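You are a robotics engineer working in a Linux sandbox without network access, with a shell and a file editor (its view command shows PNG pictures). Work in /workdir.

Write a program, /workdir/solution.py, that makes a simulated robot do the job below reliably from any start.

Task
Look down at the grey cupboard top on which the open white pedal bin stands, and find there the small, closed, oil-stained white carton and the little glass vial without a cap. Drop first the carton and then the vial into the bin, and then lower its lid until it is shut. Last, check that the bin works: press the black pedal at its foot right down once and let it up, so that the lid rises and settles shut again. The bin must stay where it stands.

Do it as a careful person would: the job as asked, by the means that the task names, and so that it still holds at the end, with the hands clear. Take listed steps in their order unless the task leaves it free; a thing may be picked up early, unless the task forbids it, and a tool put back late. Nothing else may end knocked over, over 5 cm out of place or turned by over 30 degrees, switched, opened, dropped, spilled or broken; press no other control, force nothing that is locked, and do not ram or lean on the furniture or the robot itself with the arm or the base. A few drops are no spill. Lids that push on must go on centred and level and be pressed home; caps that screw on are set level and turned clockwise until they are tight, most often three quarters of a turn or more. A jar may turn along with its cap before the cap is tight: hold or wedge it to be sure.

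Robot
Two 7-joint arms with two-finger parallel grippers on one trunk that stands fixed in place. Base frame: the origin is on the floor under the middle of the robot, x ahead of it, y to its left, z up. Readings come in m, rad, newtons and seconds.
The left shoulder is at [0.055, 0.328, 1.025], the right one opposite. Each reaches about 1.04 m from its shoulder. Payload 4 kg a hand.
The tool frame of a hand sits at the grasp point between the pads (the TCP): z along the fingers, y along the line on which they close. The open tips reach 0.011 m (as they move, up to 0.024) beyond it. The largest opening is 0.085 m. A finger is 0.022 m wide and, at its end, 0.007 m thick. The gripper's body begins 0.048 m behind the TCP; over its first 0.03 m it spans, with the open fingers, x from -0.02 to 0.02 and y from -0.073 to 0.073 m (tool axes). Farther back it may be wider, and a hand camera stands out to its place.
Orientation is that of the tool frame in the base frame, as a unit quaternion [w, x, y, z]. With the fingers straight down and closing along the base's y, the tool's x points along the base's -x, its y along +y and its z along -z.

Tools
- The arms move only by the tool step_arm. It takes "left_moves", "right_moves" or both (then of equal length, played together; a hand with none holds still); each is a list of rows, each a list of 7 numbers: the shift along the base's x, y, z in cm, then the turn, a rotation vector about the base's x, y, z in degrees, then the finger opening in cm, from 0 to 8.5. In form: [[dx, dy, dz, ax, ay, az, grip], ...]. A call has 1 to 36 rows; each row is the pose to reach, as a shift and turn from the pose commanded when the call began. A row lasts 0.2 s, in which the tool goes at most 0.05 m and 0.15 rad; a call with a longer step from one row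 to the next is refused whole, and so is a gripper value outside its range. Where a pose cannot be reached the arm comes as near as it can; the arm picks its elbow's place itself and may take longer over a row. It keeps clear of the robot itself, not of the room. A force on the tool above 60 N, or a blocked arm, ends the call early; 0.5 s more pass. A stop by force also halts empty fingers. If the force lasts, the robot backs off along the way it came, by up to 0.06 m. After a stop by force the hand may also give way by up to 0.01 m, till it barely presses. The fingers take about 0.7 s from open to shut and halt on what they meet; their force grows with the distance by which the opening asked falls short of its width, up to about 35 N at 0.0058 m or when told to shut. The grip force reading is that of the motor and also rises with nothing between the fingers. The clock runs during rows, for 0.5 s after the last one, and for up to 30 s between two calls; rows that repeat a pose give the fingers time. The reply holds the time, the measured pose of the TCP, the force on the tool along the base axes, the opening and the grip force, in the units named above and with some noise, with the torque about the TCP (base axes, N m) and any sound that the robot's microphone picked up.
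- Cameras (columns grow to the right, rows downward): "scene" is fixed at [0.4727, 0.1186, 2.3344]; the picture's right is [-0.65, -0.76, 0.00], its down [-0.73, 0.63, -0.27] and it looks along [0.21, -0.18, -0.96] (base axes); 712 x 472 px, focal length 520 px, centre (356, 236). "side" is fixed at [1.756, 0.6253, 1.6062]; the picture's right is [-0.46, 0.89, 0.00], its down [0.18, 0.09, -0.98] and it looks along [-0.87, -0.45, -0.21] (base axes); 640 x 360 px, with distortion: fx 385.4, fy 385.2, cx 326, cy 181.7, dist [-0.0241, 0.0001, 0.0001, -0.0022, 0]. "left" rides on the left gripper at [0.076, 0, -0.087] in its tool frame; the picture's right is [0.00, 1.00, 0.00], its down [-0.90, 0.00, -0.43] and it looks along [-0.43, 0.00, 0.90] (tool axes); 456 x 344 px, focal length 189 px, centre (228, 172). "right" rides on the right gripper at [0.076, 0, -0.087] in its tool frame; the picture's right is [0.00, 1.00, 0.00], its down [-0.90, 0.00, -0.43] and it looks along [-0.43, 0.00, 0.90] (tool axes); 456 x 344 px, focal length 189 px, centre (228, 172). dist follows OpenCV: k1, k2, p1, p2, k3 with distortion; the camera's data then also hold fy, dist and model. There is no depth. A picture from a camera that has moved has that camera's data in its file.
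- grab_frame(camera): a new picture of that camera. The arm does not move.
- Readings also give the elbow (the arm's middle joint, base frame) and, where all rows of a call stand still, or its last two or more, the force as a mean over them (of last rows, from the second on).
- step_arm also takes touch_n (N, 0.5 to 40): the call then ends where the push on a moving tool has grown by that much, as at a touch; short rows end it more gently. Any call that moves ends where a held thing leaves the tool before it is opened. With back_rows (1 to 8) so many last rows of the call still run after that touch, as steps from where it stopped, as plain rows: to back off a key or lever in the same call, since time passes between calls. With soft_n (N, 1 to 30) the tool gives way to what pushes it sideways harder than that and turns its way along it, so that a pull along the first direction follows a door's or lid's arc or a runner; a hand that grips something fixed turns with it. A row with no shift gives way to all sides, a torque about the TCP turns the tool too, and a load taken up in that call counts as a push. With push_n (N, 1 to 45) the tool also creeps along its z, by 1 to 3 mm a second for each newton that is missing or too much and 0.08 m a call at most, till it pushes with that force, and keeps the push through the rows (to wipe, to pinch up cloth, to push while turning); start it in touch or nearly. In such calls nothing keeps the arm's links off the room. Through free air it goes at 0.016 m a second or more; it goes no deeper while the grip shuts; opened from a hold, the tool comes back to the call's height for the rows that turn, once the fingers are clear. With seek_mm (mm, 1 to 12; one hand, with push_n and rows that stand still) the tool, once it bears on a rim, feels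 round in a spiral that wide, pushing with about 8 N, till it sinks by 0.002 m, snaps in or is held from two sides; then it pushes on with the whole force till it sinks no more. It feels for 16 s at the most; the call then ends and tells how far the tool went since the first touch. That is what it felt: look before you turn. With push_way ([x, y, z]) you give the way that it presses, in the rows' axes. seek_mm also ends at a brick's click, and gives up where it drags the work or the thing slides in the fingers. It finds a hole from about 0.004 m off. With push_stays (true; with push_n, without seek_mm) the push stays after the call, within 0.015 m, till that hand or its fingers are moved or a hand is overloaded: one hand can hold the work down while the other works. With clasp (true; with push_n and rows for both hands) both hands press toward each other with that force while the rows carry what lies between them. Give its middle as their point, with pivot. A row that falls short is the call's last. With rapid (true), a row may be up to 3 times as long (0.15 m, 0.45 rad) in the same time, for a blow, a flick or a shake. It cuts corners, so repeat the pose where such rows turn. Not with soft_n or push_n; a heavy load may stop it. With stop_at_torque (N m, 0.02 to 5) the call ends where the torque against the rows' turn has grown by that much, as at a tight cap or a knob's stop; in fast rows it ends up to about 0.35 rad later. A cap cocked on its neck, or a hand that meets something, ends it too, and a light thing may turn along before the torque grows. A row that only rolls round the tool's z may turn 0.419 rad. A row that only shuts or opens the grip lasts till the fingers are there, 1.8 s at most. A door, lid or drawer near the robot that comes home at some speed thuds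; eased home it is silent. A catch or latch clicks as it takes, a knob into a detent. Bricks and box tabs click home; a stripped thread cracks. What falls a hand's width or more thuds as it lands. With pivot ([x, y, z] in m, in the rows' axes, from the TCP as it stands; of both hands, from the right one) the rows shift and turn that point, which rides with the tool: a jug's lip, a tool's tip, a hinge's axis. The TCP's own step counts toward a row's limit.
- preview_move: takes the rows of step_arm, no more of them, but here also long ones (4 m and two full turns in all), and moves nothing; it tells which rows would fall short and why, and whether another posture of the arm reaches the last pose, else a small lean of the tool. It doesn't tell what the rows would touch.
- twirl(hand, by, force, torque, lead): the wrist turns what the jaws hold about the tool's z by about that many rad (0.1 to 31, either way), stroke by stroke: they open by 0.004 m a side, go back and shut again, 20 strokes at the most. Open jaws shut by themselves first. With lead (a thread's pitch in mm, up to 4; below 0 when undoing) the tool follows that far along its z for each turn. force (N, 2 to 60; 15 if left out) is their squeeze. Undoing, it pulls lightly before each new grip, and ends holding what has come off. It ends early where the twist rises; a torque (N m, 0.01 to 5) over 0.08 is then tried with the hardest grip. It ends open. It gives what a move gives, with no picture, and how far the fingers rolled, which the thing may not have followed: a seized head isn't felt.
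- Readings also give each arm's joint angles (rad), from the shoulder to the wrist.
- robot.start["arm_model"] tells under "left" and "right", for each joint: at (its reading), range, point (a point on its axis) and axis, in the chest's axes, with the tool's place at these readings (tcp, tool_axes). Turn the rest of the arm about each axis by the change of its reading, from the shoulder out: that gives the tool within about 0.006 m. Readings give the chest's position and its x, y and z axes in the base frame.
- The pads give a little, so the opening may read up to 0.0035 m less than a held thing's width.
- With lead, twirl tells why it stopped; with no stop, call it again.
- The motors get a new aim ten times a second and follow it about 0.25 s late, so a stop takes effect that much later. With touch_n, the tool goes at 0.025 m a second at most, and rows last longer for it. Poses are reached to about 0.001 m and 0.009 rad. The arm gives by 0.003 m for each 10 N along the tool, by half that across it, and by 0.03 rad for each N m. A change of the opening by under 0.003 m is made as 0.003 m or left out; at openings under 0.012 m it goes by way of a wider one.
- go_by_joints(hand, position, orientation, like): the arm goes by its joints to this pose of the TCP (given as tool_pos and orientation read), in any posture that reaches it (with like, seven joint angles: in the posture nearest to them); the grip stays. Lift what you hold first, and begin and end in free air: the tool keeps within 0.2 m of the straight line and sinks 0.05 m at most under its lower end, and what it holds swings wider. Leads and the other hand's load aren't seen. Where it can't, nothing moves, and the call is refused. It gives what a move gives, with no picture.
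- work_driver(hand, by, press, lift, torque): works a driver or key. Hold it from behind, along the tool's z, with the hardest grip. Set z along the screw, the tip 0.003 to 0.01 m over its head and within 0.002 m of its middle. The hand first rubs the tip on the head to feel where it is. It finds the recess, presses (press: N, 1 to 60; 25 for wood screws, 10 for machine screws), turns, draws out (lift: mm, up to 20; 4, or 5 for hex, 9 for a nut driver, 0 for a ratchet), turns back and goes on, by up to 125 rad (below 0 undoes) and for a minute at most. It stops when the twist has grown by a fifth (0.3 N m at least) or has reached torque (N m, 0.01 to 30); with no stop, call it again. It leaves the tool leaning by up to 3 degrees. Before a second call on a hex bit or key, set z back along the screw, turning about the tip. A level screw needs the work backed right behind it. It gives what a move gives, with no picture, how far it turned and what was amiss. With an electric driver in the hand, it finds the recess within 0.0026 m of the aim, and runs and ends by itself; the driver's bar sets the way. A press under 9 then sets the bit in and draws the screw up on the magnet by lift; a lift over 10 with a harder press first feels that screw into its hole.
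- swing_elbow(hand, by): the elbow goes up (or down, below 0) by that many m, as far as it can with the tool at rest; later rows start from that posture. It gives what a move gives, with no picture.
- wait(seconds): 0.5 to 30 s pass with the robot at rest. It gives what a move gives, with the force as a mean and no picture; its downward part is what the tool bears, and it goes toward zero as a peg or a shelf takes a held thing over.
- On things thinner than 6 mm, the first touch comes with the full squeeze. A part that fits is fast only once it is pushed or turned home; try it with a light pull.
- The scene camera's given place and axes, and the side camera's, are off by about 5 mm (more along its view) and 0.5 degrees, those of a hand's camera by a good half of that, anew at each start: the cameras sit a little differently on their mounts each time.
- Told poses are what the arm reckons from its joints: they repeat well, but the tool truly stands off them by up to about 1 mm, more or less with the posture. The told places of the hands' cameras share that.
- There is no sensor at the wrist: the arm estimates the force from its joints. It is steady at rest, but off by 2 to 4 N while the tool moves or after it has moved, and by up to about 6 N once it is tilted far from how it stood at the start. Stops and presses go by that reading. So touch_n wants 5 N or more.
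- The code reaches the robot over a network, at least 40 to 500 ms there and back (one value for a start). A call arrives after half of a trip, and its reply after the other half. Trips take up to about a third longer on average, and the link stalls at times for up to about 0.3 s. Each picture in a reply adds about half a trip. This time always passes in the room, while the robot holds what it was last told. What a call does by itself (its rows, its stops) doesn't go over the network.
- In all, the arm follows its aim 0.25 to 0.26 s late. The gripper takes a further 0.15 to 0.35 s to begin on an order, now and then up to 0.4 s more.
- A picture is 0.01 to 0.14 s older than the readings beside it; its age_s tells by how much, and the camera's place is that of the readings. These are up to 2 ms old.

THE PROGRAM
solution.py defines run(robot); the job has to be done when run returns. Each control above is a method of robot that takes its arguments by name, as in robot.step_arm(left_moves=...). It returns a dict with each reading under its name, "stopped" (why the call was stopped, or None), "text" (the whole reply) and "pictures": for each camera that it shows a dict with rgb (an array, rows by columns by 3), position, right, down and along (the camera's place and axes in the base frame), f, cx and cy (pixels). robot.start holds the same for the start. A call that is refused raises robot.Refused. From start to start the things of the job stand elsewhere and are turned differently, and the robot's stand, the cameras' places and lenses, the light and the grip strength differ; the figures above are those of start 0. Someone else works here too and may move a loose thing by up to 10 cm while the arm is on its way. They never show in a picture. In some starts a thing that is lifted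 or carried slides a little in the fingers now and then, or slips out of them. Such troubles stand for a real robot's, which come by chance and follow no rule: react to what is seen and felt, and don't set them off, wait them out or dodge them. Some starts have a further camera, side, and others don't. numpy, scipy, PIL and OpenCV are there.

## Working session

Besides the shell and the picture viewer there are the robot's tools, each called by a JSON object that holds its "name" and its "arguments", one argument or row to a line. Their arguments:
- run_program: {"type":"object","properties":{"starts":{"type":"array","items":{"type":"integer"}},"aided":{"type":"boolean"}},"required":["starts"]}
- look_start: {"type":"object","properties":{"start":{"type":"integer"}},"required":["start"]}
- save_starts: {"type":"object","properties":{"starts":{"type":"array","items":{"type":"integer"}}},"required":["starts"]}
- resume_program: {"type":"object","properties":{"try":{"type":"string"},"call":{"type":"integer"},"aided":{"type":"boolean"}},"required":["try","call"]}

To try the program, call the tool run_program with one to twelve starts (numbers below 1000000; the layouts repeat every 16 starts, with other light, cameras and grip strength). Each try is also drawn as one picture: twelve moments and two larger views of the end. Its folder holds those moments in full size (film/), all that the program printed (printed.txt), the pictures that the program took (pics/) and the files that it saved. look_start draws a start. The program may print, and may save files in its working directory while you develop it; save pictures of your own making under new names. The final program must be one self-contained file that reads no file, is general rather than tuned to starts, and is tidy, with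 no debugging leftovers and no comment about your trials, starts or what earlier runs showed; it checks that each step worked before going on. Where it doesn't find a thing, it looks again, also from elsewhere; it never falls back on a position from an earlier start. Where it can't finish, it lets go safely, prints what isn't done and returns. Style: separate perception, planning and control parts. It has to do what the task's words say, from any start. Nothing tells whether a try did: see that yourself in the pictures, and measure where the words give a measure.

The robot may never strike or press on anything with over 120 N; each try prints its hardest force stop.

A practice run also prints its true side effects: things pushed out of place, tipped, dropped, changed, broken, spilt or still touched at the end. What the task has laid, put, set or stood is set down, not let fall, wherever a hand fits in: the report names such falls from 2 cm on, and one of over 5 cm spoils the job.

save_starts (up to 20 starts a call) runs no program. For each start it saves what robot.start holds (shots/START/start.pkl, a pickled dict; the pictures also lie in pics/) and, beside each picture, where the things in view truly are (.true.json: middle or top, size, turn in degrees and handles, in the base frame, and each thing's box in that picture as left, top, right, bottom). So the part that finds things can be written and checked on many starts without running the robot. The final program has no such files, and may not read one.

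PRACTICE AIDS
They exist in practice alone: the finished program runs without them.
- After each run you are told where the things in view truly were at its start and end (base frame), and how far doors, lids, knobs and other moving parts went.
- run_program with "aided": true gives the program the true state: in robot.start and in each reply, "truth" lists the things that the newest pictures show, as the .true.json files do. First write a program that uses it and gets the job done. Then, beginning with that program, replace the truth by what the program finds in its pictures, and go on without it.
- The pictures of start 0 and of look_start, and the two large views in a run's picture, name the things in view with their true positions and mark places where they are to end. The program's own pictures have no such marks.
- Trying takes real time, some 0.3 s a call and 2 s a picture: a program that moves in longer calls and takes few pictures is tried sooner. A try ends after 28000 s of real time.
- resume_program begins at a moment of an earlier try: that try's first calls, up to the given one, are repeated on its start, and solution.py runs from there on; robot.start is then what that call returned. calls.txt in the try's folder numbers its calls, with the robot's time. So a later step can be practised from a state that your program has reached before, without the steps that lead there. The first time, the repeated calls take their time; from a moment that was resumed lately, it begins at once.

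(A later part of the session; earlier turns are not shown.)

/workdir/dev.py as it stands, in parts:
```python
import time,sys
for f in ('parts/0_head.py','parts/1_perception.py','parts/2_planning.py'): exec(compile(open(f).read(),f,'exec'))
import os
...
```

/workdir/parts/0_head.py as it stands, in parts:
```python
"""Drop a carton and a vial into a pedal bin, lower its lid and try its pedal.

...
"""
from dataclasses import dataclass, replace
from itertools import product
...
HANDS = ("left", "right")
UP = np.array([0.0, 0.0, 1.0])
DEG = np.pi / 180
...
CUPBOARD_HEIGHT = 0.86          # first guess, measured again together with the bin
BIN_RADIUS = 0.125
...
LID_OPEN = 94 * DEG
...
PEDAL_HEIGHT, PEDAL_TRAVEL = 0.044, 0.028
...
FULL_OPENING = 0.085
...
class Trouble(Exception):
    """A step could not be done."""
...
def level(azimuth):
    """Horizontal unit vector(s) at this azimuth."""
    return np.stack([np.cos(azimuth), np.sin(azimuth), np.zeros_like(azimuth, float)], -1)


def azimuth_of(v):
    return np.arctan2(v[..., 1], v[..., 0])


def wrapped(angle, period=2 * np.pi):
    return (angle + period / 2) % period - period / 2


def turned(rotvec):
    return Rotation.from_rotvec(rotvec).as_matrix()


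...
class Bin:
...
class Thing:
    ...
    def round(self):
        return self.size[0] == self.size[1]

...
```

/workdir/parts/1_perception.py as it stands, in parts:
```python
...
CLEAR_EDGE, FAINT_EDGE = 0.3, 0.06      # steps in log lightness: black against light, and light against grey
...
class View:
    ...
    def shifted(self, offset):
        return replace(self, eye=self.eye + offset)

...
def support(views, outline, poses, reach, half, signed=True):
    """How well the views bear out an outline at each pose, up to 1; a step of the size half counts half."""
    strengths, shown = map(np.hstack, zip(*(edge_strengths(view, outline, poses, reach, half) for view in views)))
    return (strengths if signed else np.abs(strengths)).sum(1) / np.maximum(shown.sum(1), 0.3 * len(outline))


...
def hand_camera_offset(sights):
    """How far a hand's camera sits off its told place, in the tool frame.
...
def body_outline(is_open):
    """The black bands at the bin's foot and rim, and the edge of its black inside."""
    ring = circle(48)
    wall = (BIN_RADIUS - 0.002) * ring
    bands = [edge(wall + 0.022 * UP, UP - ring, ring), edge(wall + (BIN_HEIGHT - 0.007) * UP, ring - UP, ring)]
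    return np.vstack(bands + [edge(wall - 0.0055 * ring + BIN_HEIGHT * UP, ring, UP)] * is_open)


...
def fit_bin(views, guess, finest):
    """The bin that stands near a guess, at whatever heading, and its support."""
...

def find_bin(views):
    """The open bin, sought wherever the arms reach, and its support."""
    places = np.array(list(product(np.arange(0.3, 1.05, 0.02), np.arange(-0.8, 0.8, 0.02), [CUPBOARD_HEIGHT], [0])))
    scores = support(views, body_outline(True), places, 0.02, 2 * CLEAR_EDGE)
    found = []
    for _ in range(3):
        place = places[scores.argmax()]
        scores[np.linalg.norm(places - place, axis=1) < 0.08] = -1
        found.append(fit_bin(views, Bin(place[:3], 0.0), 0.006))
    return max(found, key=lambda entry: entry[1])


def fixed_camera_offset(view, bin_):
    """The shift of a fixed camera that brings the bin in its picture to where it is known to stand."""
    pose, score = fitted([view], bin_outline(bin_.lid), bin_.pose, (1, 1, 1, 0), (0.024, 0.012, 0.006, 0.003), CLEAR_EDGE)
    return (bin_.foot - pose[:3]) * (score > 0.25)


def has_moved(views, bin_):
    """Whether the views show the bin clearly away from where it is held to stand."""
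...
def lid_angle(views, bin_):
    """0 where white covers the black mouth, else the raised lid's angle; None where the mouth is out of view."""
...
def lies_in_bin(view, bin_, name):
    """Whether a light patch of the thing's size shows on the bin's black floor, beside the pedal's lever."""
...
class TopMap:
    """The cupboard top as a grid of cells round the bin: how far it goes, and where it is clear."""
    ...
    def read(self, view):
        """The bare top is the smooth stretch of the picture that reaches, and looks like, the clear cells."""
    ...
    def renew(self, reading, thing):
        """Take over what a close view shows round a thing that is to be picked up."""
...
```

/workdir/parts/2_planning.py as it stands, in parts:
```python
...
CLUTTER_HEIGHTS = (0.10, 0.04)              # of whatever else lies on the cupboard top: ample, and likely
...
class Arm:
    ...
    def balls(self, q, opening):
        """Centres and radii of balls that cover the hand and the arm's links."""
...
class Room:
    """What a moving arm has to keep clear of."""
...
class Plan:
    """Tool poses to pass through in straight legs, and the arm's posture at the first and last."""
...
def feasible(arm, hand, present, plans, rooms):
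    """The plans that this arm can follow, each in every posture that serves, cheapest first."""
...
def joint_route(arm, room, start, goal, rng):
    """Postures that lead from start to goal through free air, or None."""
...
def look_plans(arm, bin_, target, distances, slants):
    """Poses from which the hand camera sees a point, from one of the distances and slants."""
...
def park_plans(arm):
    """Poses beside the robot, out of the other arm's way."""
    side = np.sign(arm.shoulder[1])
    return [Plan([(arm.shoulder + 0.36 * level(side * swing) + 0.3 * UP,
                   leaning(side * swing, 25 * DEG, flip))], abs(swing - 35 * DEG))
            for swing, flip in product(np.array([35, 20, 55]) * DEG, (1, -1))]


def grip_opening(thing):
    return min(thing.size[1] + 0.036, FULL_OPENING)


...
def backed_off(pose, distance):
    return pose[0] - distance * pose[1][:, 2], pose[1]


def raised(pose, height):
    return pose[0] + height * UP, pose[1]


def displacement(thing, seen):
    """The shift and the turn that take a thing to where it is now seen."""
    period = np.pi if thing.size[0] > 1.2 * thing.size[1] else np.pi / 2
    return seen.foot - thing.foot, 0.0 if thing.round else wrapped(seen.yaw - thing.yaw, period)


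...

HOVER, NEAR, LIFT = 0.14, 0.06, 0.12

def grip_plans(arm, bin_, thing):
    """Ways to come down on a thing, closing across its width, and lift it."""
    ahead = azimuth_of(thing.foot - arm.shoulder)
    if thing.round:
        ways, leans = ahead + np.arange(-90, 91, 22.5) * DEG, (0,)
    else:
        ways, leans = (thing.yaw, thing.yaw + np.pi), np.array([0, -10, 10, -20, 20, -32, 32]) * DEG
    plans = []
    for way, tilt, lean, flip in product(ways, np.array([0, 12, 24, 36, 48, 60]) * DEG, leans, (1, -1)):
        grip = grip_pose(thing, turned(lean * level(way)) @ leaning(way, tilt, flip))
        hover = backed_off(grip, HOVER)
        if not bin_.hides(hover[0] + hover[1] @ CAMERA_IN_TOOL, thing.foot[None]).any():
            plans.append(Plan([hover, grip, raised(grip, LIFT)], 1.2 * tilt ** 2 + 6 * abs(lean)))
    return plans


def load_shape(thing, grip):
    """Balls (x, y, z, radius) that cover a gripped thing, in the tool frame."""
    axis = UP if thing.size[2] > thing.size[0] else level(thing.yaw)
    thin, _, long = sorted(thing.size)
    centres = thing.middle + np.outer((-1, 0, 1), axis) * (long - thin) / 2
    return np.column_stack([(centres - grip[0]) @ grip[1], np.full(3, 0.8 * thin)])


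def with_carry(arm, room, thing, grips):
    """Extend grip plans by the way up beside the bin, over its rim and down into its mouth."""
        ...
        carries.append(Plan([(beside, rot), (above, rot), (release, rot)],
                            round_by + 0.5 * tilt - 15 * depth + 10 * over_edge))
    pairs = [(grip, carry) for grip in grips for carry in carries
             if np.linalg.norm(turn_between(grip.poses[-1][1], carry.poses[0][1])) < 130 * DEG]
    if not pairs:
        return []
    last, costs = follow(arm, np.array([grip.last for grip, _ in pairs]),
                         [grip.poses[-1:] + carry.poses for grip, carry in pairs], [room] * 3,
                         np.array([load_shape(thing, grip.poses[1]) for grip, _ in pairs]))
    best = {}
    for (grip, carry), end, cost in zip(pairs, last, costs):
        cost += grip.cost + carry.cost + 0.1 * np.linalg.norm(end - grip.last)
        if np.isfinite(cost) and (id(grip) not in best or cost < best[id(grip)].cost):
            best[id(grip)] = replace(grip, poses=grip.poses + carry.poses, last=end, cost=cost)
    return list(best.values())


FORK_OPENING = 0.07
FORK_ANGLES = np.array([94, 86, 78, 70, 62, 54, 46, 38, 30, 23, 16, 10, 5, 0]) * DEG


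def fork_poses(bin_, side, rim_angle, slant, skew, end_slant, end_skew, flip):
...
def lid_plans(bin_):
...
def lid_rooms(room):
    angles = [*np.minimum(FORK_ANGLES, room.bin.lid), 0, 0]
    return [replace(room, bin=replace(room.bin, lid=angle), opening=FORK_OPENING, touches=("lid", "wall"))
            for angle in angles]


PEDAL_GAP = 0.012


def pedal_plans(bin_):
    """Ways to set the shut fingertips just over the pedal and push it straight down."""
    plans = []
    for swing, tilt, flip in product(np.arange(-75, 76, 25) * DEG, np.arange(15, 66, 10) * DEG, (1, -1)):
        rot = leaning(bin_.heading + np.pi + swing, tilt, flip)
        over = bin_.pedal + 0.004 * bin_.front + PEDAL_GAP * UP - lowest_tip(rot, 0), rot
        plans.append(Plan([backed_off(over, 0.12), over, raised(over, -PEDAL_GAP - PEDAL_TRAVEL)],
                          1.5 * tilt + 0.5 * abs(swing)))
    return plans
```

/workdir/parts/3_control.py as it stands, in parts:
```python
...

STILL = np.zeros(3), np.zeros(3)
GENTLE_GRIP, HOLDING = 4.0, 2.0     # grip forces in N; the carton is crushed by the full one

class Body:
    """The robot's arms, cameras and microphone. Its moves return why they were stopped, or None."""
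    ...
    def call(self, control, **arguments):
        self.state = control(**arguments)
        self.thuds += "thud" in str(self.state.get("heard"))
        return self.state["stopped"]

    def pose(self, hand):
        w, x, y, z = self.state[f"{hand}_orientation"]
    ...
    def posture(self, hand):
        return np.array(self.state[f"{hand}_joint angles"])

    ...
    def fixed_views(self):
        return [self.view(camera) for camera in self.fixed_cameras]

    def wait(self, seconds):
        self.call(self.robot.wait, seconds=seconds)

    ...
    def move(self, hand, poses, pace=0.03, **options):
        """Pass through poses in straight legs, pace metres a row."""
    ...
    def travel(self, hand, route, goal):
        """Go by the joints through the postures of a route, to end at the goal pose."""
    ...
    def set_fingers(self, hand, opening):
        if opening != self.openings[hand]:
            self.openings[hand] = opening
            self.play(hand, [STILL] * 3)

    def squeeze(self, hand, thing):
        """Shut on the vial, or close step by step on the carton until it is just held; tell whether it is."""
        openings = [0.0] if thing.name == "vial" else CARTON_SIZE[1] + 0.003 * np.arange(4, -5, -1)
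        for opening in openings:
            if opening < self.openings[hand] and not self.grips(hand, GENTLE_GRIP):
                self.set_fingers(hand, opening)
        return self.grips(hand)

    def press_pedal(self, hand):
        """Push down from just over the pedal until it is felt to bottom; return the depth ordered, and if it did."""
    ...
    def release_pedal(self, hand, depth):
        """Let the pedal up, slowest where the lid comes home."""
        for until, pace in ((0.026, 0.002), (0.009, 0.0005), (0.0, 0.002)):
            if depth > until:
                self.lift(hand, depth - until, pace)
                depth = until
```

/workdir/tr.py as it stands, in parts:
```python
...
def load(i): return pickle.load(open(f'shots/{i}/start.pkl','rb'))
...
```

```bash
cd /workdir && cat > parts/4_job.py <<'E'


# ---------------------------------------------------------------- the job

LIKELY, SURE, STILL_THERE = 0.4, 0.5, 0.3       # scores of a thing: worth a look, found, found where expected


class Job:
    def __init__(self, robot):
        self.body = Body(robot)
        self.rng = np.random.default_rng(0)
        self.bin = self.top = None
        self.overviews = []
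        self.parked = {}        # the balls of each arm in its parking place
        self.at_work = None     # the hand that is away from there

    # ------------------------------------------------------------ getting about

    def room(self, hand, **changes):
        other = HANDS[1 - HANDS.index(hand)]
        return Room(self.bin, self.top, self.parked.get(other) or self.body.balls(other), **changes)

    def options(self, hand, plans, rooms):
        return feasible(self.body.arms[hand], hand, self.body.posture(hand), plans, rooms)

    def begin(self, plans):
        """Bring an open hand to the first pose of the best plan that it can get to; return that plan, or None."""
        for plan in sorted(plans, key=lambda plan: plan.cost)[:12]:
            hand = plan.hand
            if self.at_work not in (None, hand):
                self.park(self.at_work)
            route = joint_route(self.body.arms[hand], self.room(hand), self.body.posture(hand), plan.first, self.rng)
            if route is None:
                continue
            self.at_work = hand
            stopped = self.body.travel(hand, route, plan.poses[0])
            if not stopped:
                self.body.set_fingers(hand, FULL_OPENING)
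                return plan
            if stopped != REFUSED:
                raise Trouble(f"the {hand} arm was stopped on its way ({stopped})")
        return None

    def begin_work(self, what, make_plans):
        """Begin the best plan of either hand, for the bin where it is then seen to stand."""
        for _ in range(3):
            for clutter_height in CLUTTER_HEIGHTS:
                plan = self.begin([plan for hand in HANDS
                                   for plan in make_plans(hand, self.room(hand, clutter_height=clutter_height))])
                if plan:
                    break
            else:
                raise Trouble(f"there is no free way to the {what}")
            if not has_moved(self.body.fixed_views(), self.bin):
                return plan
            self.survey()
        raise Trouble("the bin does not stay in place")

    def park(self, hand):
        if not self.begin(self.options(hand, park_plans(self.body.arms[hand]), [self.room(hand)])):
            raise Trouble(f"there is no free way back for the {hand} arm")
        self.parked[hand], self.at_work = self.body.balls(hand), None

    def clear_hands(self):
        if self.at_work:
            self.park(self.at_work)

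    def look(self, target, distances, slants, hands=HANDS):
        """A hand camera's view of a point, from one of the distances and slants (degrees), or None."""
        plan = self.begin([plan for hand in hands for plan in self.options(
            hand, look_plans(self.body.arms[hand], self.bin, target, distances, np.array(slants) * DEG),
            [self.room(hand)])])
        return plan and self.body.view(plan.hand)

    # ------------------------------------------------------------ the bin and the cupboard top

    def survey(self):
        """Find the bin, measure it from near, set the cameras right and map the top."""
        body, lid = self.body, self.bin.lid if self.bin else LID_OPEN
        self.bin = find_bin([body.view(hand) for hand in HANDS] + body.fixed_views(), lid)
        self.clear_hands()
        for hand in HANDS:
            if hand not in self.parked:
                self.park(hand)
        for slants in ((50, 60), (40, 30), (25, 60)):
            self.overviews = self.views_round_bin("left", 1, slants) + self.views_round_bin("right", -1, slants)
            self.clear_hands()
            fixed = body.fixed_views()
            if self.overviews:
                self.bin, score = fit_bin(self.overviews, self.bin, 0.001)
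                if score > 0.27:
                    break
            self.bin = find_bin(self.overviews + fixed, lid)
        else:
            raise Trouble("the bin was not found")
        offsets = [fixed_camera_offset(view, self.bin) for view in fixed]
        for camera, offset in zip(body.fixed_cameras, offsets):
            body.camera_offsets[camera] += offset
        self.top = TopMap(self.bin, [fixed[0].shifted(offsets[0])] + self.overviews)

    def views_round_bin(self, hand, side, slants):
        """Views of the bin and of the top on one side of it, by which the hand's camera is also set right."""
        body, foot = self.body, self.bin.foot
        sights = [(body.view(hand), body.pose(hand))]
        for aim in ((foot + 0.19 * UP, (0.46, 0.5, 0.42), slants),
                    (foot + 0.28 * level(azimuth_of(foot) + side * np.pi / 2), (0.5, 0.56), (20, 30, 40))):
            view = self.look(*aim, [hand])
            if view:
                sights.append((view, body.pose(hand)))
        offset = hand_camera_offset(sights)
        body.camera_offsets[hand] += offset
        return [view.shifted(rot @ offset) for view, (_, rot) in sights[1:]]

    def shows_in_bin(self, name):
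        view = self.look(self.bin.foot + 0.03 * UP, (0.5, 0.55), (5, 12, 20))
        return bool(view) and lies_in_bin(view, self.bin, name)

    def measure_lid(self):
        """Take over the lid's angle from the fixed cameras, or else from a hand's."""
        angle = lid_angle(self.body.fixed_views(), self.bin)
        if angle is None:
            view = self.look(self.bin.mouth, (0.45, 0.5), (45, 35))
            angle = view and lid_angle([view], self.bin)
        if angle is None:
            raise Trouble("the lid cannot be seen")
        self.bin = replace(self.bin, lid=angle)

    # ------------------------------------------------------------ the carton and the vial

    def dispose(self, name):
        """Drop a thing into the bin, taking it up anew where it is moved, missed or lost."""
        thing, fell_at_bin = None, False
        for _ in range(7):
            before, thing = thing, self.locate(name, thing)
            if thing is None:
                if fell_at_bin or self.shows_in_bin(name):
                    return
                raise Trouble(f"the {name} was not found")
            plan = self.begin_work(name, lambda hand, room: self.pick_plans(hand, room, thing))
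            grip = self.pick_up(plan, thing, trusted=bool(before) and stands_as(before, thing))
            if grip is None:
                continue
            thuds = self.body.thuds
            released, fell_at_bin = self.carry(plan, thing, grip)
            if fell_at_bin and (self.shows_in_bin(name) or released and self.body.thuds > thuds):
                return
        raise Trouble(f"the {name} could not be brought into the bin")

    def locate(self, name, last):
        """The thing as a hand's camera shows it from near, or None: likely places first, then the whole top."""
        views = [self.body.view("scene")] + ([] if last else self.overviews)
        likely = [entry for view in views for entry in find_things(name, self.top, self.top.read(view), LIKELY)]
        first = ([last] if last else []) + [thing for thing, _ in sorted(likely, key=lambda entry: -entry[1])[:4]]
        for slants, sure in (((15, 30, 45), SURE), ((35, 45, 20), LIKELY)):
            spots, visited = [thing.foot for thing in first] + self.top.spots(), []
            while spots and len(visited) < 20:
                spot = spots.pop(0)
                if any(np.linalg.norm(spot - other) < 0.05 for other in visited):
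                    continue
                visited.append(spot)
                view = self.look(spot + 0.02 * UP, (0.28, 0.35, 0.45), slants)
                reading = view and self.top.read(view)
                found = find_things(name, self.top, reading, LIKELY) if view else []
                if found and found[0][1] >= sure and np.linalg.norm(found[0][0].foot - spot) < 0.08:
                    self.top.renew(reading, found[0][0])
                    return found[0][0]
                spots = [thing.foot for thing, _ in found[:2]] + spots
        return None

    def pick_plans(self, hand, room, thing):
        arm, narrow = self.body.arms[hand], replace(room, opening=grip_opening(thing))
        grips = self.options(hand, grip_plans(arm, self.bin, thing), [room] + [replace(narrow, touches=("top",))] * 2)
        return with_carry(arm, narrow, thing, grips[:40])

    def pick_up(self, plan, thing, trusted):
        """Close in on the thing, keeping it in view, and grip it; return the pose of the grip, or None.

        A thing is trusted where it has been found twice in the same place: it need not be made out again.
        """
        body, hand = self.body, plan.hand
        hover, _, grip = plan.poses[:3]
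        for distance in (HOVER, NEAR):
            if distance < HOVER and body.move(hand, [backed_off(grip, distance)]):
                break
            found = find_things(thing.name, self.top, self.top.read(body.view(hand)), STILL_THERE)
            seen = [other for other, _ in found if stands_as(thing, other)]
            if seen:
                grip = following(plan.poses[2], thing, seen[0])
            elif not trusted:
                break
        else:
            body.set_fingers(hand, grip_opening(thing))
            body.move(hand, [backed_off(grip, NEAR - 0.015), grip], touch_n=10)
            if np.linalg.norm(body.pose(hand)[0] - grip[0]) < 0.006 and body.squeeze(hand, thing):
                return grip
            body.set_fingers(hand, grip_opening(thing))
        body.move(hand, [hover])
        return None

    def carry(self, plan, thing, grip):
        """Take the gripped thing into the bin's mouth and let go.

        Tell whether it was held all the way, and whether it left the hand over the bin.
        """
        body, hand = self.body, plan.hand
        way = [raised(grip, LIFT)] + plan.poses[-3:]
        for leg, pose in enumerate(way):
            stopped = body.move(hand, [pose])
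            held = body.grips(hand) if stopped else body.squeeze(hand, thing)
            if stopped or not held:
                break
        off_centre = np.linalg.norm((body.pose(hand)[0] - self.bin.mouth)[:2])
        if held and off_centre > 0.04:
            body.move(hand, way[:leg][::-1] + [raised(grip, 0.03)])
            body.move(hand, [grip], touch_n=8)
            body.set_fingers(hand, grip_opening(thing))
            body.move(hand, plan.poses[:1])
            return False, False
        body.set_fingers(hand, grip_opening(thing))
        body.move(hand, [way[min(leg, 2)]])
        body.wait(1 if held else 4)
        return held, off_centre < BIN_RADIUS + 0.02

    # ------------------------------------------------------------ the lid and the pedal

    def shut_lid(self):
        body = self.body
        for _ in range(3):
            plan = self.begin_work("lid", lambda hand, room: self.options(hand, lid_plans(self.bin), lid_rooms(room)))
            body.set_fingers(plan.hand, FORK_OPENING)
            for legs, pace in FORK_PACES:
                if body.move(plan.hand, plan.poses[legs], pace):
                    body.move(plan.hand, [backed_off(body.pose(plan.hand), 0.09)])
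                    break
            self.bin = replace(self.bin, lid=lid_angle(body.fixed_views(), self.bin) or 0.0)
            self.clear_hands()
            self.measure_lid()
            if self.bin.lid == 0:
                return
        raise Trouble("the lid stays open")

    def try_pedal(self):
        """Press the pedal once; a second time only where the first missed it and the lid did not stir."""
        body = self.body
        for _ in range(2):
            plan = self.begin_work("pedal", lambda hand, room: self.options(hand, pedal_plans(self.bin), pedal_rooms(room)))
            hand, (away, over) = plan.hand, plan.poses[:2]
            body.set_fingers(hand, 0.0)
            bottomed, lid = False, 0.0
            if not body.move(hand, [over], touch_n=12):
                depth, bottomed = body.press_pedal(hand)
                lid = lid_angle(body.fixed_views(), self.bin)
                body.release_pedal(hand, depth)
            body.move(hand, [away])
            self.clear_hands()
            if bottomed or lid != 0:
                break
            self.survey()
        if not bottomed:
            raise Trouble("the pedal was not felt to go right down")
        if lid == 0:
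            raise Trouble("the lid did not rise")
        self.measure_lid()
        if self.bin.lid != 0:
            self.shut_lid()
            raise Trouble("the lid did not settle shut by itself")


def run(robot):
    job = Job(robot)
    steps = {"find the bin": job.survey,
             "drop the carton into it": lambda: job.dispose("carton"),
             "drop the vial into it": lambda: job.dispose("vial"),
             "lower its lid": job.shut_lid,
             "check its pedal": job.try_pedal,
             "clear the hands": job.clear_hands}
    try:
        for name, step in list(steps.items()):
            step()
            del steps[name]
        print("The job is done.")
    except Trouble as trouble:
        print(f"Stopped, as {trouble}. Not done: {', '.join(steps)}.")
        with suppress(Trouble):
            job.clear_hands()
E
python3 - <<'E'
p='parts/0_head.py'; s=open(p).read()
s=s.replace("from dataclasses import","from contextlib import suppress\nfrom dataclasses import")
open(p,'w').write(s)

p='parts/1_perception.py'; s=open(p).read()
a=s.index('def find_bin'); b=s.index('def fixed_camera_offset')
s=s[:a]+'''def find_bin(views, lid):
    """The bin to a few centimetres, sought wherever the arms reach."""
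    places = np.array(list(product(np.arange(0.3, 1.05, 0.02), np.arange(-0.8, 0.8, 0.02), [CUPBOARD_HEIGHT], [0])))
    scores = support(views, body_outline(lid > 0), places, 0.02, 2 * CLEAR_EDGE)
    found = []
    for _ in range(3):
        place = places[scores.argmax()]
        scores[np.linalg.norm(places - place, axis=1) < 0.08] = -1
        found.append(fit_bin(views, Bin(place[:3], 0.0, lid), 0.006))
    return max(found, key=lambda entry: entry[1])[0]


'''+s[b:]
open(p,'w').write(s)

p='parts/2_planning.py'; s=open(p).read()
a=s.index('def displacement'); b=s.index('HOVER, NEAR, LIFT')
s=s[:a]+'''def yaw_change(thing, seen):
    period = np.pi if thing.size[0] > 1.2 * thing.size[1] else np.pi / 2
    return 0.0 if thing.round else wrapped(seen.yaw - thing.yaw, period)


def stands_as(thing, seen):
    """Whether a thing is seen so near to where it was that a plan for it still serves."""
    return (seen.size == thing.size and np.linalg.norm(seen.foot - thing.foot) < 0.015
            and abs(yaw_change(thing, seen)) < 15 * DEG)


def following(pose, thing, seen):
    """A pose that was planned for a thing, moved along with it."""
    rot = turned(yaw_change(thing, seen) * UP)
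    return seen.foot + rot @ (pose[0] - thing.foot), rot @ pose[1]


'''+s[b:]
s=s.replace("plans.append(Plan([hover, grip, raised(grip, LIFT)], 1.2 * tilt ** 2 + 6 * abs(lean)))",
"plans.append(Plan([hover, backed_off(grip, NEAR), grip, raised(grip, LIFT)], 1.2 * tilt ** 2 + 6 * abs(lean)))")
s=s.replace("load_shape(thing, grip.poses[1])","load_shape(thing, grip.poses[2])")
s=s.replace("FORK_ANGLES = np.array([94, 86, 78, 70, 62, 54, 46, 38, 30, 23, 16, 10, 5, 0]) * DEG\n",
"FORK_ANGLES = np.array([94, 86, 78, 70, 62, 54, 46, 38, 30, 23, 16, 10, 5, 0]) * DEG\nFORK_PACES = ((slice(1, 12), 0.012), (slice(12, 14), 0.004), (slice(14, 16), 0.0015), (slice(16, 17), 0.02))\n")
a=s.index("        plans.append(Plan([backed_off(over, 0.12), over")
s=s[:a]+'''        down = [raised(over, -PEDAL_GAP - share * PEDAL_TRAVEL) for share in PEDAL_SHARES]
        plans.append(Plan([backed_off(over, 0.12), over] + down, 1.5 * tilt + 0.5 * abs(swing)))
    return plans


def pedal_rooms(room):
    return [replace(room, bin=replace(room.bin, lid=share * 70 * DEG), opening=0, touches=("pedal", "top"))
            for share in (0, *PEDAL_SHARES)]
'''
s=s.replace("PEDAL_GAP = 0.012\n","PEDAL_GAP = 0.012\nPEDAL_SHARES = (0.25, 0.5, 0.75, 1)         # of its travel, at which the rising lid is checked against the arm\n")
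open(p,'w').write(s)

p='parts/3_control.py'; s=open(p).read()
s=s.replace('''        self.state = control(**arguments)
''','''        try:
            self.state = control(**arguments)
        except self.robot.Refused:
            return REFUSED
''')
s=s.replace("STILL = np.zeros(3), np.zeros(3)\n","REFUSED = \"the call was refused\"\nSTILL = np.zeros(3), np.zeros(3)\n")
open(p,'w').write(s)
E
cat > tail.py <<'E'


# ---- DEV
import pickle,time
np.set_printoptions(precision=3,suppress=True,linewidth=200)
class Spy:
    def __init__(s,r): s.r=r; s.start=r.start; s.Refused=r.Refused; s.log=[]
    def __getattr__(s,n):
        def f(**k):
            try: x=getattr(s.r,n)(**k)
            except s.Refused as e: print('  refused',n,str(e)[:80]); s.log.append((n,k,None)); raise
            s.log.append((n,k,x))
            if n!='grab_frame' and (x.get('stopped') or x.get('heard')): print('  #%d'%len(s.log),n[:4],str(x.get('stopped') or '')[:70],x.get('heard') or '')
            return x
        return f
def _t(x): return None if x is None else '%s %.0f %s'%(x.foot[:2],x.yaw/DEG,x.size[0])
_find=find_things; SC=[]
def find_things(name,top,reading,least):
    r=_find(name,top,reading,0.25); SC.append('/'.join('%.2f'%s for _,s in r[:3]) or '-'); return [e for e in r if e[1]>=least]
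def _wrap(cls,n,f):
    o=getattr(cls,n)
    def g(s,*a,**k):
        r=o(s,*a,**k); f(s,r,*a); return r
    setattr(cls,n,g)
def _sc():
    r=' '.join(SC); SC.clear(); return r
_n=lambda s:'#%d'%len(s.body.robot.log)
_wrap(Job,'survey',lambda s,r:print(_n(s),'bin',s.bin.foot,'%.1f'%(s.bin.heading/DEG),len(s.overviews)))
_wrap(Job,'locate',lambda s,r,n,l:print(_n(s),n,_t(r),_sc()))
_wrap(Job,'begin_work',lambda s,r,w,m:print(_n(s),w,r.hand,'cost %.1f'%r.cost,r.poses[0][1][:,2].round(2)))
_wrap(Job,'pick_up',lambda s,r,p,t:print(_n(s),'grip',r and ((r[0]-p.poses[2][0])*1000).round(1),_sc(),'w',s.body.state[p.hand+'_width'],s.body.state[p.hand+'_grasp_force']))
_wrap(Job,'carry',lambda s,r,*a:print(_n(s),'carry',bool(r[0]),bool(r[1])))
_wrap(Job,'shows_in_bin',lambda s,r,n:print(_n(s),'inside',r))
_wrap(Body,'press_pedal',lambda s,r,h:print('pedal %.3f'%r[0],r[1]))
_run=run
def run(robot):
    spy=Spy(robot)
    try: _run(spy)
    finally:
        if not getattr(robot,'offline',0): pickle.dump((dict(robot.start),spy.log),open('log.pkl','wb'))
E
cat > build.sh <<'E'
#!/bin/sh
cd /workdir; cat parts/0_head.py parts/1_perception.py parts/2_planning.py parts/3_control.py parts/4_job.py > solution.py
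for f in "$@"; do cat $f >> solution.py; done
python3 -m py_compile solution.py && wc -l solution.py
E
chmod +x build.sh; ./build.sh tail.py; python3 -m pyflakes solution.py 2>/dev/null | head
```

```text
1475 solution.py
```

{"name": "run_program", "arguments": {
  "starts": [7]
}}

```text
start 7: the program ran to its end; ended at 373 s after 122 calls; force stops 0; side effects: none; picture: runs/012_start7/film.png
truly, at the start (base frame, m): oil-stained carton middle [0.628, 0.34, 0.88], turned -120.0 degrees; capless vial middle [0.636, -0.135, 0.877], turned 71.0 degrees; pedal bin lid middle [0.759, -0.025, 1.334], turned to 94.0 degrees (shut 0.0, open 94.0); pedal middle [0.548, 0.186, 0.899], turned to -0.0 degrees (shut 0.0, open 6.0); carton lid middle [0.628, 0.34, 0.902], turned to -0.0 degrees (shut 0.0, open 165.0); pedal bin middle [0.654, 0.08, 1.032], turned -135.0 degrees
truly, at the end (base frame, m): bin top [0.654, 0.08, 0.884], turned -135.0 degrees; capless vial middle [0.701, 0.12, 0.891], turned 148.0 degrees; pedal bin lid middle [0.653, 0.081, 1.223], turned to -0.0 degrees (shut 0.0, open 94.0); pedal middle [0.548, 0.186, 0.899], turned to -0.0 degrees (shut 0.0, open 6.0); spray bottle trigger middle [0.52, -0.828, 1.045], turned to -0.0 degrees (shut 0.0, open 20.0)
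truly, parts that move: pedal bin lid turns from 0 (shut) to 94 (open) degrees: 94 at the start, -0 to 94 on the way, -0 at the end; pedal turns from 0 (shut) to 6 (open) degrees: -0 at the start, -0 to 6.5 on the way, -0 at the end; carton lid turns from 0 (shut) to 165 (open) degrees: -0 at the start, -0 to -0 on the way, -0 at the end; spray bottle trigger turns from 0 (shut) to 20 (open) degrees: -0 at the start, -0 to -0 on the way, -0 at the end
#24 bin [0.656 0.08  0.859] 134.8 4
#28 carton [0.628 0.341] 150 0.118 0.69/0.33/0.28 0.64/0.36/0.34 0.76/0.76/0.29 0.28 0.36 0.82
#31 carton left cost 0.7 [ 0.18 -0.1  -0.98]
#42 grip [-1.6 -0.4  0. ] 0.79/0.79 0.76/0.76 w 0.0372 5.5
  #47 step  thud
#49 carry True True
#52 inside True
#58 vial [ 0.639 -0.134] 0 0.016 0.86/0.86/0.49 0.49/0.28/0.27 - - 0.63/0.33 0.71
#61 vial right cost 1.8 [ 0.2   0.07 -0.98]
#67 grip [-2.3 -0.5  0. ] 0.86 0.82 w 0.0156 39.6
  #72 step  thud
#74 carry True True
#81 inside True
#87 lid right cost 2.3 [ 0.62  0.66 -0.42]
#105 pedal left cost 1.8 [ 0.3  -0.3  -0.91]
  #108 step  click
pedal 0.052 True
The job is done.
```

View /workdir/runs/012_start7/film.png

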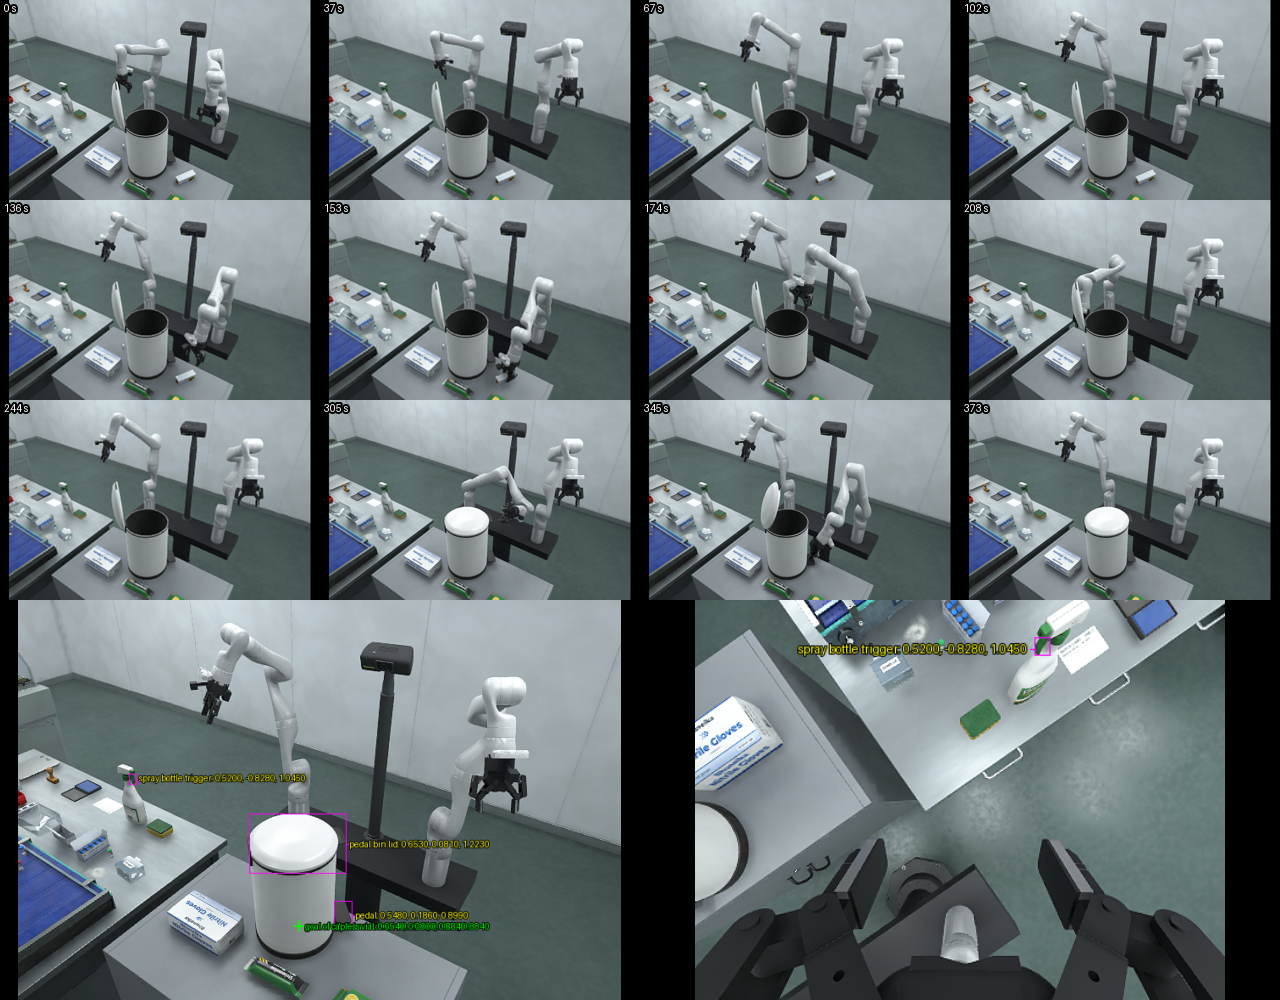

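```bash
cd /workdir && ls -la runs/012_start7 | head -20 && du -sh runs && df -h . | tail -1
```

```text
total 1508
drwxr-xr-x  4 agent agent    4096 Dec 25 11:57 .
drwxr-xr-x 19 agent agent    4096 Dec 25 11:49 ..
-rw-r--r--  1 agent agent    2645 Jan  1  1970 calls.txt
drwxr-xr-x  2 agent agent    4096 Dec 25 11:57 film
-rw-r--r--  1 agent agent 1444789 Jan  1  1970 film.png
drwxr-xr-x  2 agent agent    4096 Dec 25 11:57 pics
-rw-r--r--  1 agent agent     658 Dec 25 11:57 printed.txt
-rw-r--r--  1 agent agent   72768 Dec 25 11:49 solution.py
286M	runs
/dev/vda        252G  1.8G   80G   3% /
```

```bash
cd /workdir && ls runs/012_start7/pics | tr '\n' ' ' | cut -c1-700; ls runs/012_start7/pics | wc -l; ls -la runs/006_start4/*.pkl; cat runs/012_start7/pics/$(ls runs/012_start7/pics | grep json | sed -n 3p) | head -c 600
```

```text
000_left.json 000_left.png 000_right.json 000_right.png 000_scene.json 000_scene.png 000_side.json 000_side.png 001_left.json 001_left.png 002_right.json 002_right.png 003_scene.json 003_scene.png 004_side.json 004_side.png 011_left.json 011_left.png 015_left.json 015_left.png 018_left.json 018_left.png 019_right.json 019_right.png 025_right.json 025_right.png 028_right.json 028_right.png 031_scene.json 031_scene.png 032_side.json 032_side.png 033_scene.json 033_scene.png 037_left.json 037_left.png 040_scene.json 040_scene.png 041_side.json 041_side.png 042_left.json 042_left.png 044_left.json 044_left.png 066_left.json 066_left.png 067_scene.json 067_scene.png 073_right.json 073_right.png 0
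84
-rw-r--r-- 1 agent agent 17382444 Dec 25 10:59 runs/006_start4/log.pkl
{"position": [1.4775, 0.6937, 2.0327], "right": [-0.546, 0.8378, 0.0], "down": [0.4592, 0.2992, -0.8364], "along": [-0.7008, -0.4567, -0.5481], "f": 551.7, "cx": 356.0, "cy": 236.0, "age_s": 0.018}
```

```bash
cd /workdir && head -34 runs/012_start7/calls.txt | tr '\n' ';'; ls runs/012_start7/pics | grep png | tr '\n' ' '
```

```text
1 0.2 s grab_frame;2 0.5 s grab_frame;3 0.8 s grab_frame;4 1.1 s grab_frame;5 23.8 s go_by_joints;6 26.2 s go_by_joints;7 36.9 s go_by_joints;8 38.8 s go_by_joints;9 39.0 s grab_frame;10 48.2 s go_by_joints;11 50.1 s go_by_joints;12 50.2 s grab_frame;13 61.8 s go_by_joints;14 62.1 s grab_frame;15 62.4 s grab_frame;16 67.2 s go_by_joints;17 73.8 s go_by_joints;18 75.9 s go_by_joints;19 76.1 s grab_frame;20 88.4 s go_by_joints;21 88.6 s grab_frame;22 101.5 s go_by_joints;23 101.7 s grab_frame;24 102.0 s grab_frame;25 104.1 s grab_frame;26 113.6 s go_by_joints;27 115.9 s go_by_joints;28 116.1 s grab_frame;29 135.9 s go_by_joints;30 136.0 s grab_frame;31 136.4 s grab_frame;32 136.9 s grab_frame;33 138.9 s step_arm;34 139.1 s grab_frame;000_left.png 000_right.png 000_scene.png 000_side.png 001_left.png 002_right.png 003_scene.png 004_side.png 011_left.png 015_left.png 018_left.png 019_right.png 025_right.png 028_right.png 031_scene.png 032_side.png 033_scene.png 037_left.png 040_scene.png 041_side.png 042_left.png 044_left.png 066_left.png 067_scene.png 073_right.png 076_scene.png 077_side.png 078_right.png 080_right.png 100_left.png 106_scene.png 107_side.png 115_scene.png 116_side.png 121_scene.png 122_side.png 125_scene.png 126_side.png 133_scene.png 134_side.png 143_scene.png 144_side.png 
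```

```bash
cd /workdir && python3 - <<'E'
s=open('tail.py').read()
s=s.replace("pickle.dump((dict(robot.start),spy.log),open('log.pkl','wb'))","pickle.dump((_slim(robot.start),[(n,k,_slim(x)) for n,k,x in spy.log]),open('log.pkl','wb'))")
s=s.replace("_run=run\n","def _slim(x): return x and dict(x,pictures={c:{k:v for k,v in p.items() if k!='rgb'} for c,p in (x.get('pictures') or {}).items()})\n_run=run\n")
open('tail.py','w').write(s)
E
cat > replay.py <<'E'
import pickle,glob,cv2,os,numpy as np
class End(Exception): pass
def load_log(run):
    start,log=pickle.load(open(f'/workdir/runs/{run}/log.pkl','rb'))
    pics=[p for p in sorted(glob.glob(f'/workdir/runs/{run}/pics/*.png')) if not os.path.basename(p).startswith('000')]
    i=0
    for n,k,x in log:
        if n=='grab_frame':
            assert pics[i].endswith(k['camera']+'.png'),(pics[i],k)
            x['pictures'][k['camera']]['rgb']=cv2.imread(pics[i])[...,::-1].copy(); i+=1
    return start,log
class Replay:
    offline=1
    class Refused(Exception): pass
    def __init__(s,run,until=10**6): s.start,s.calls=load_log(run); s.i=0; s.until=until
    def __getattr__(s,n):
        def f(**k):
            if s.i>=min(len(s.calls),s.until): raise End('end')
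            m,kk,x=s.calls[s.i]; s.i+=1
            if m!=n: raise End(f'diverged at {s.i}: {n} for {m}')
            if x is None: raise s.Refused()
            return x
        return f
E
./build.sh tail.py
```

```text
1476 solution.py
```

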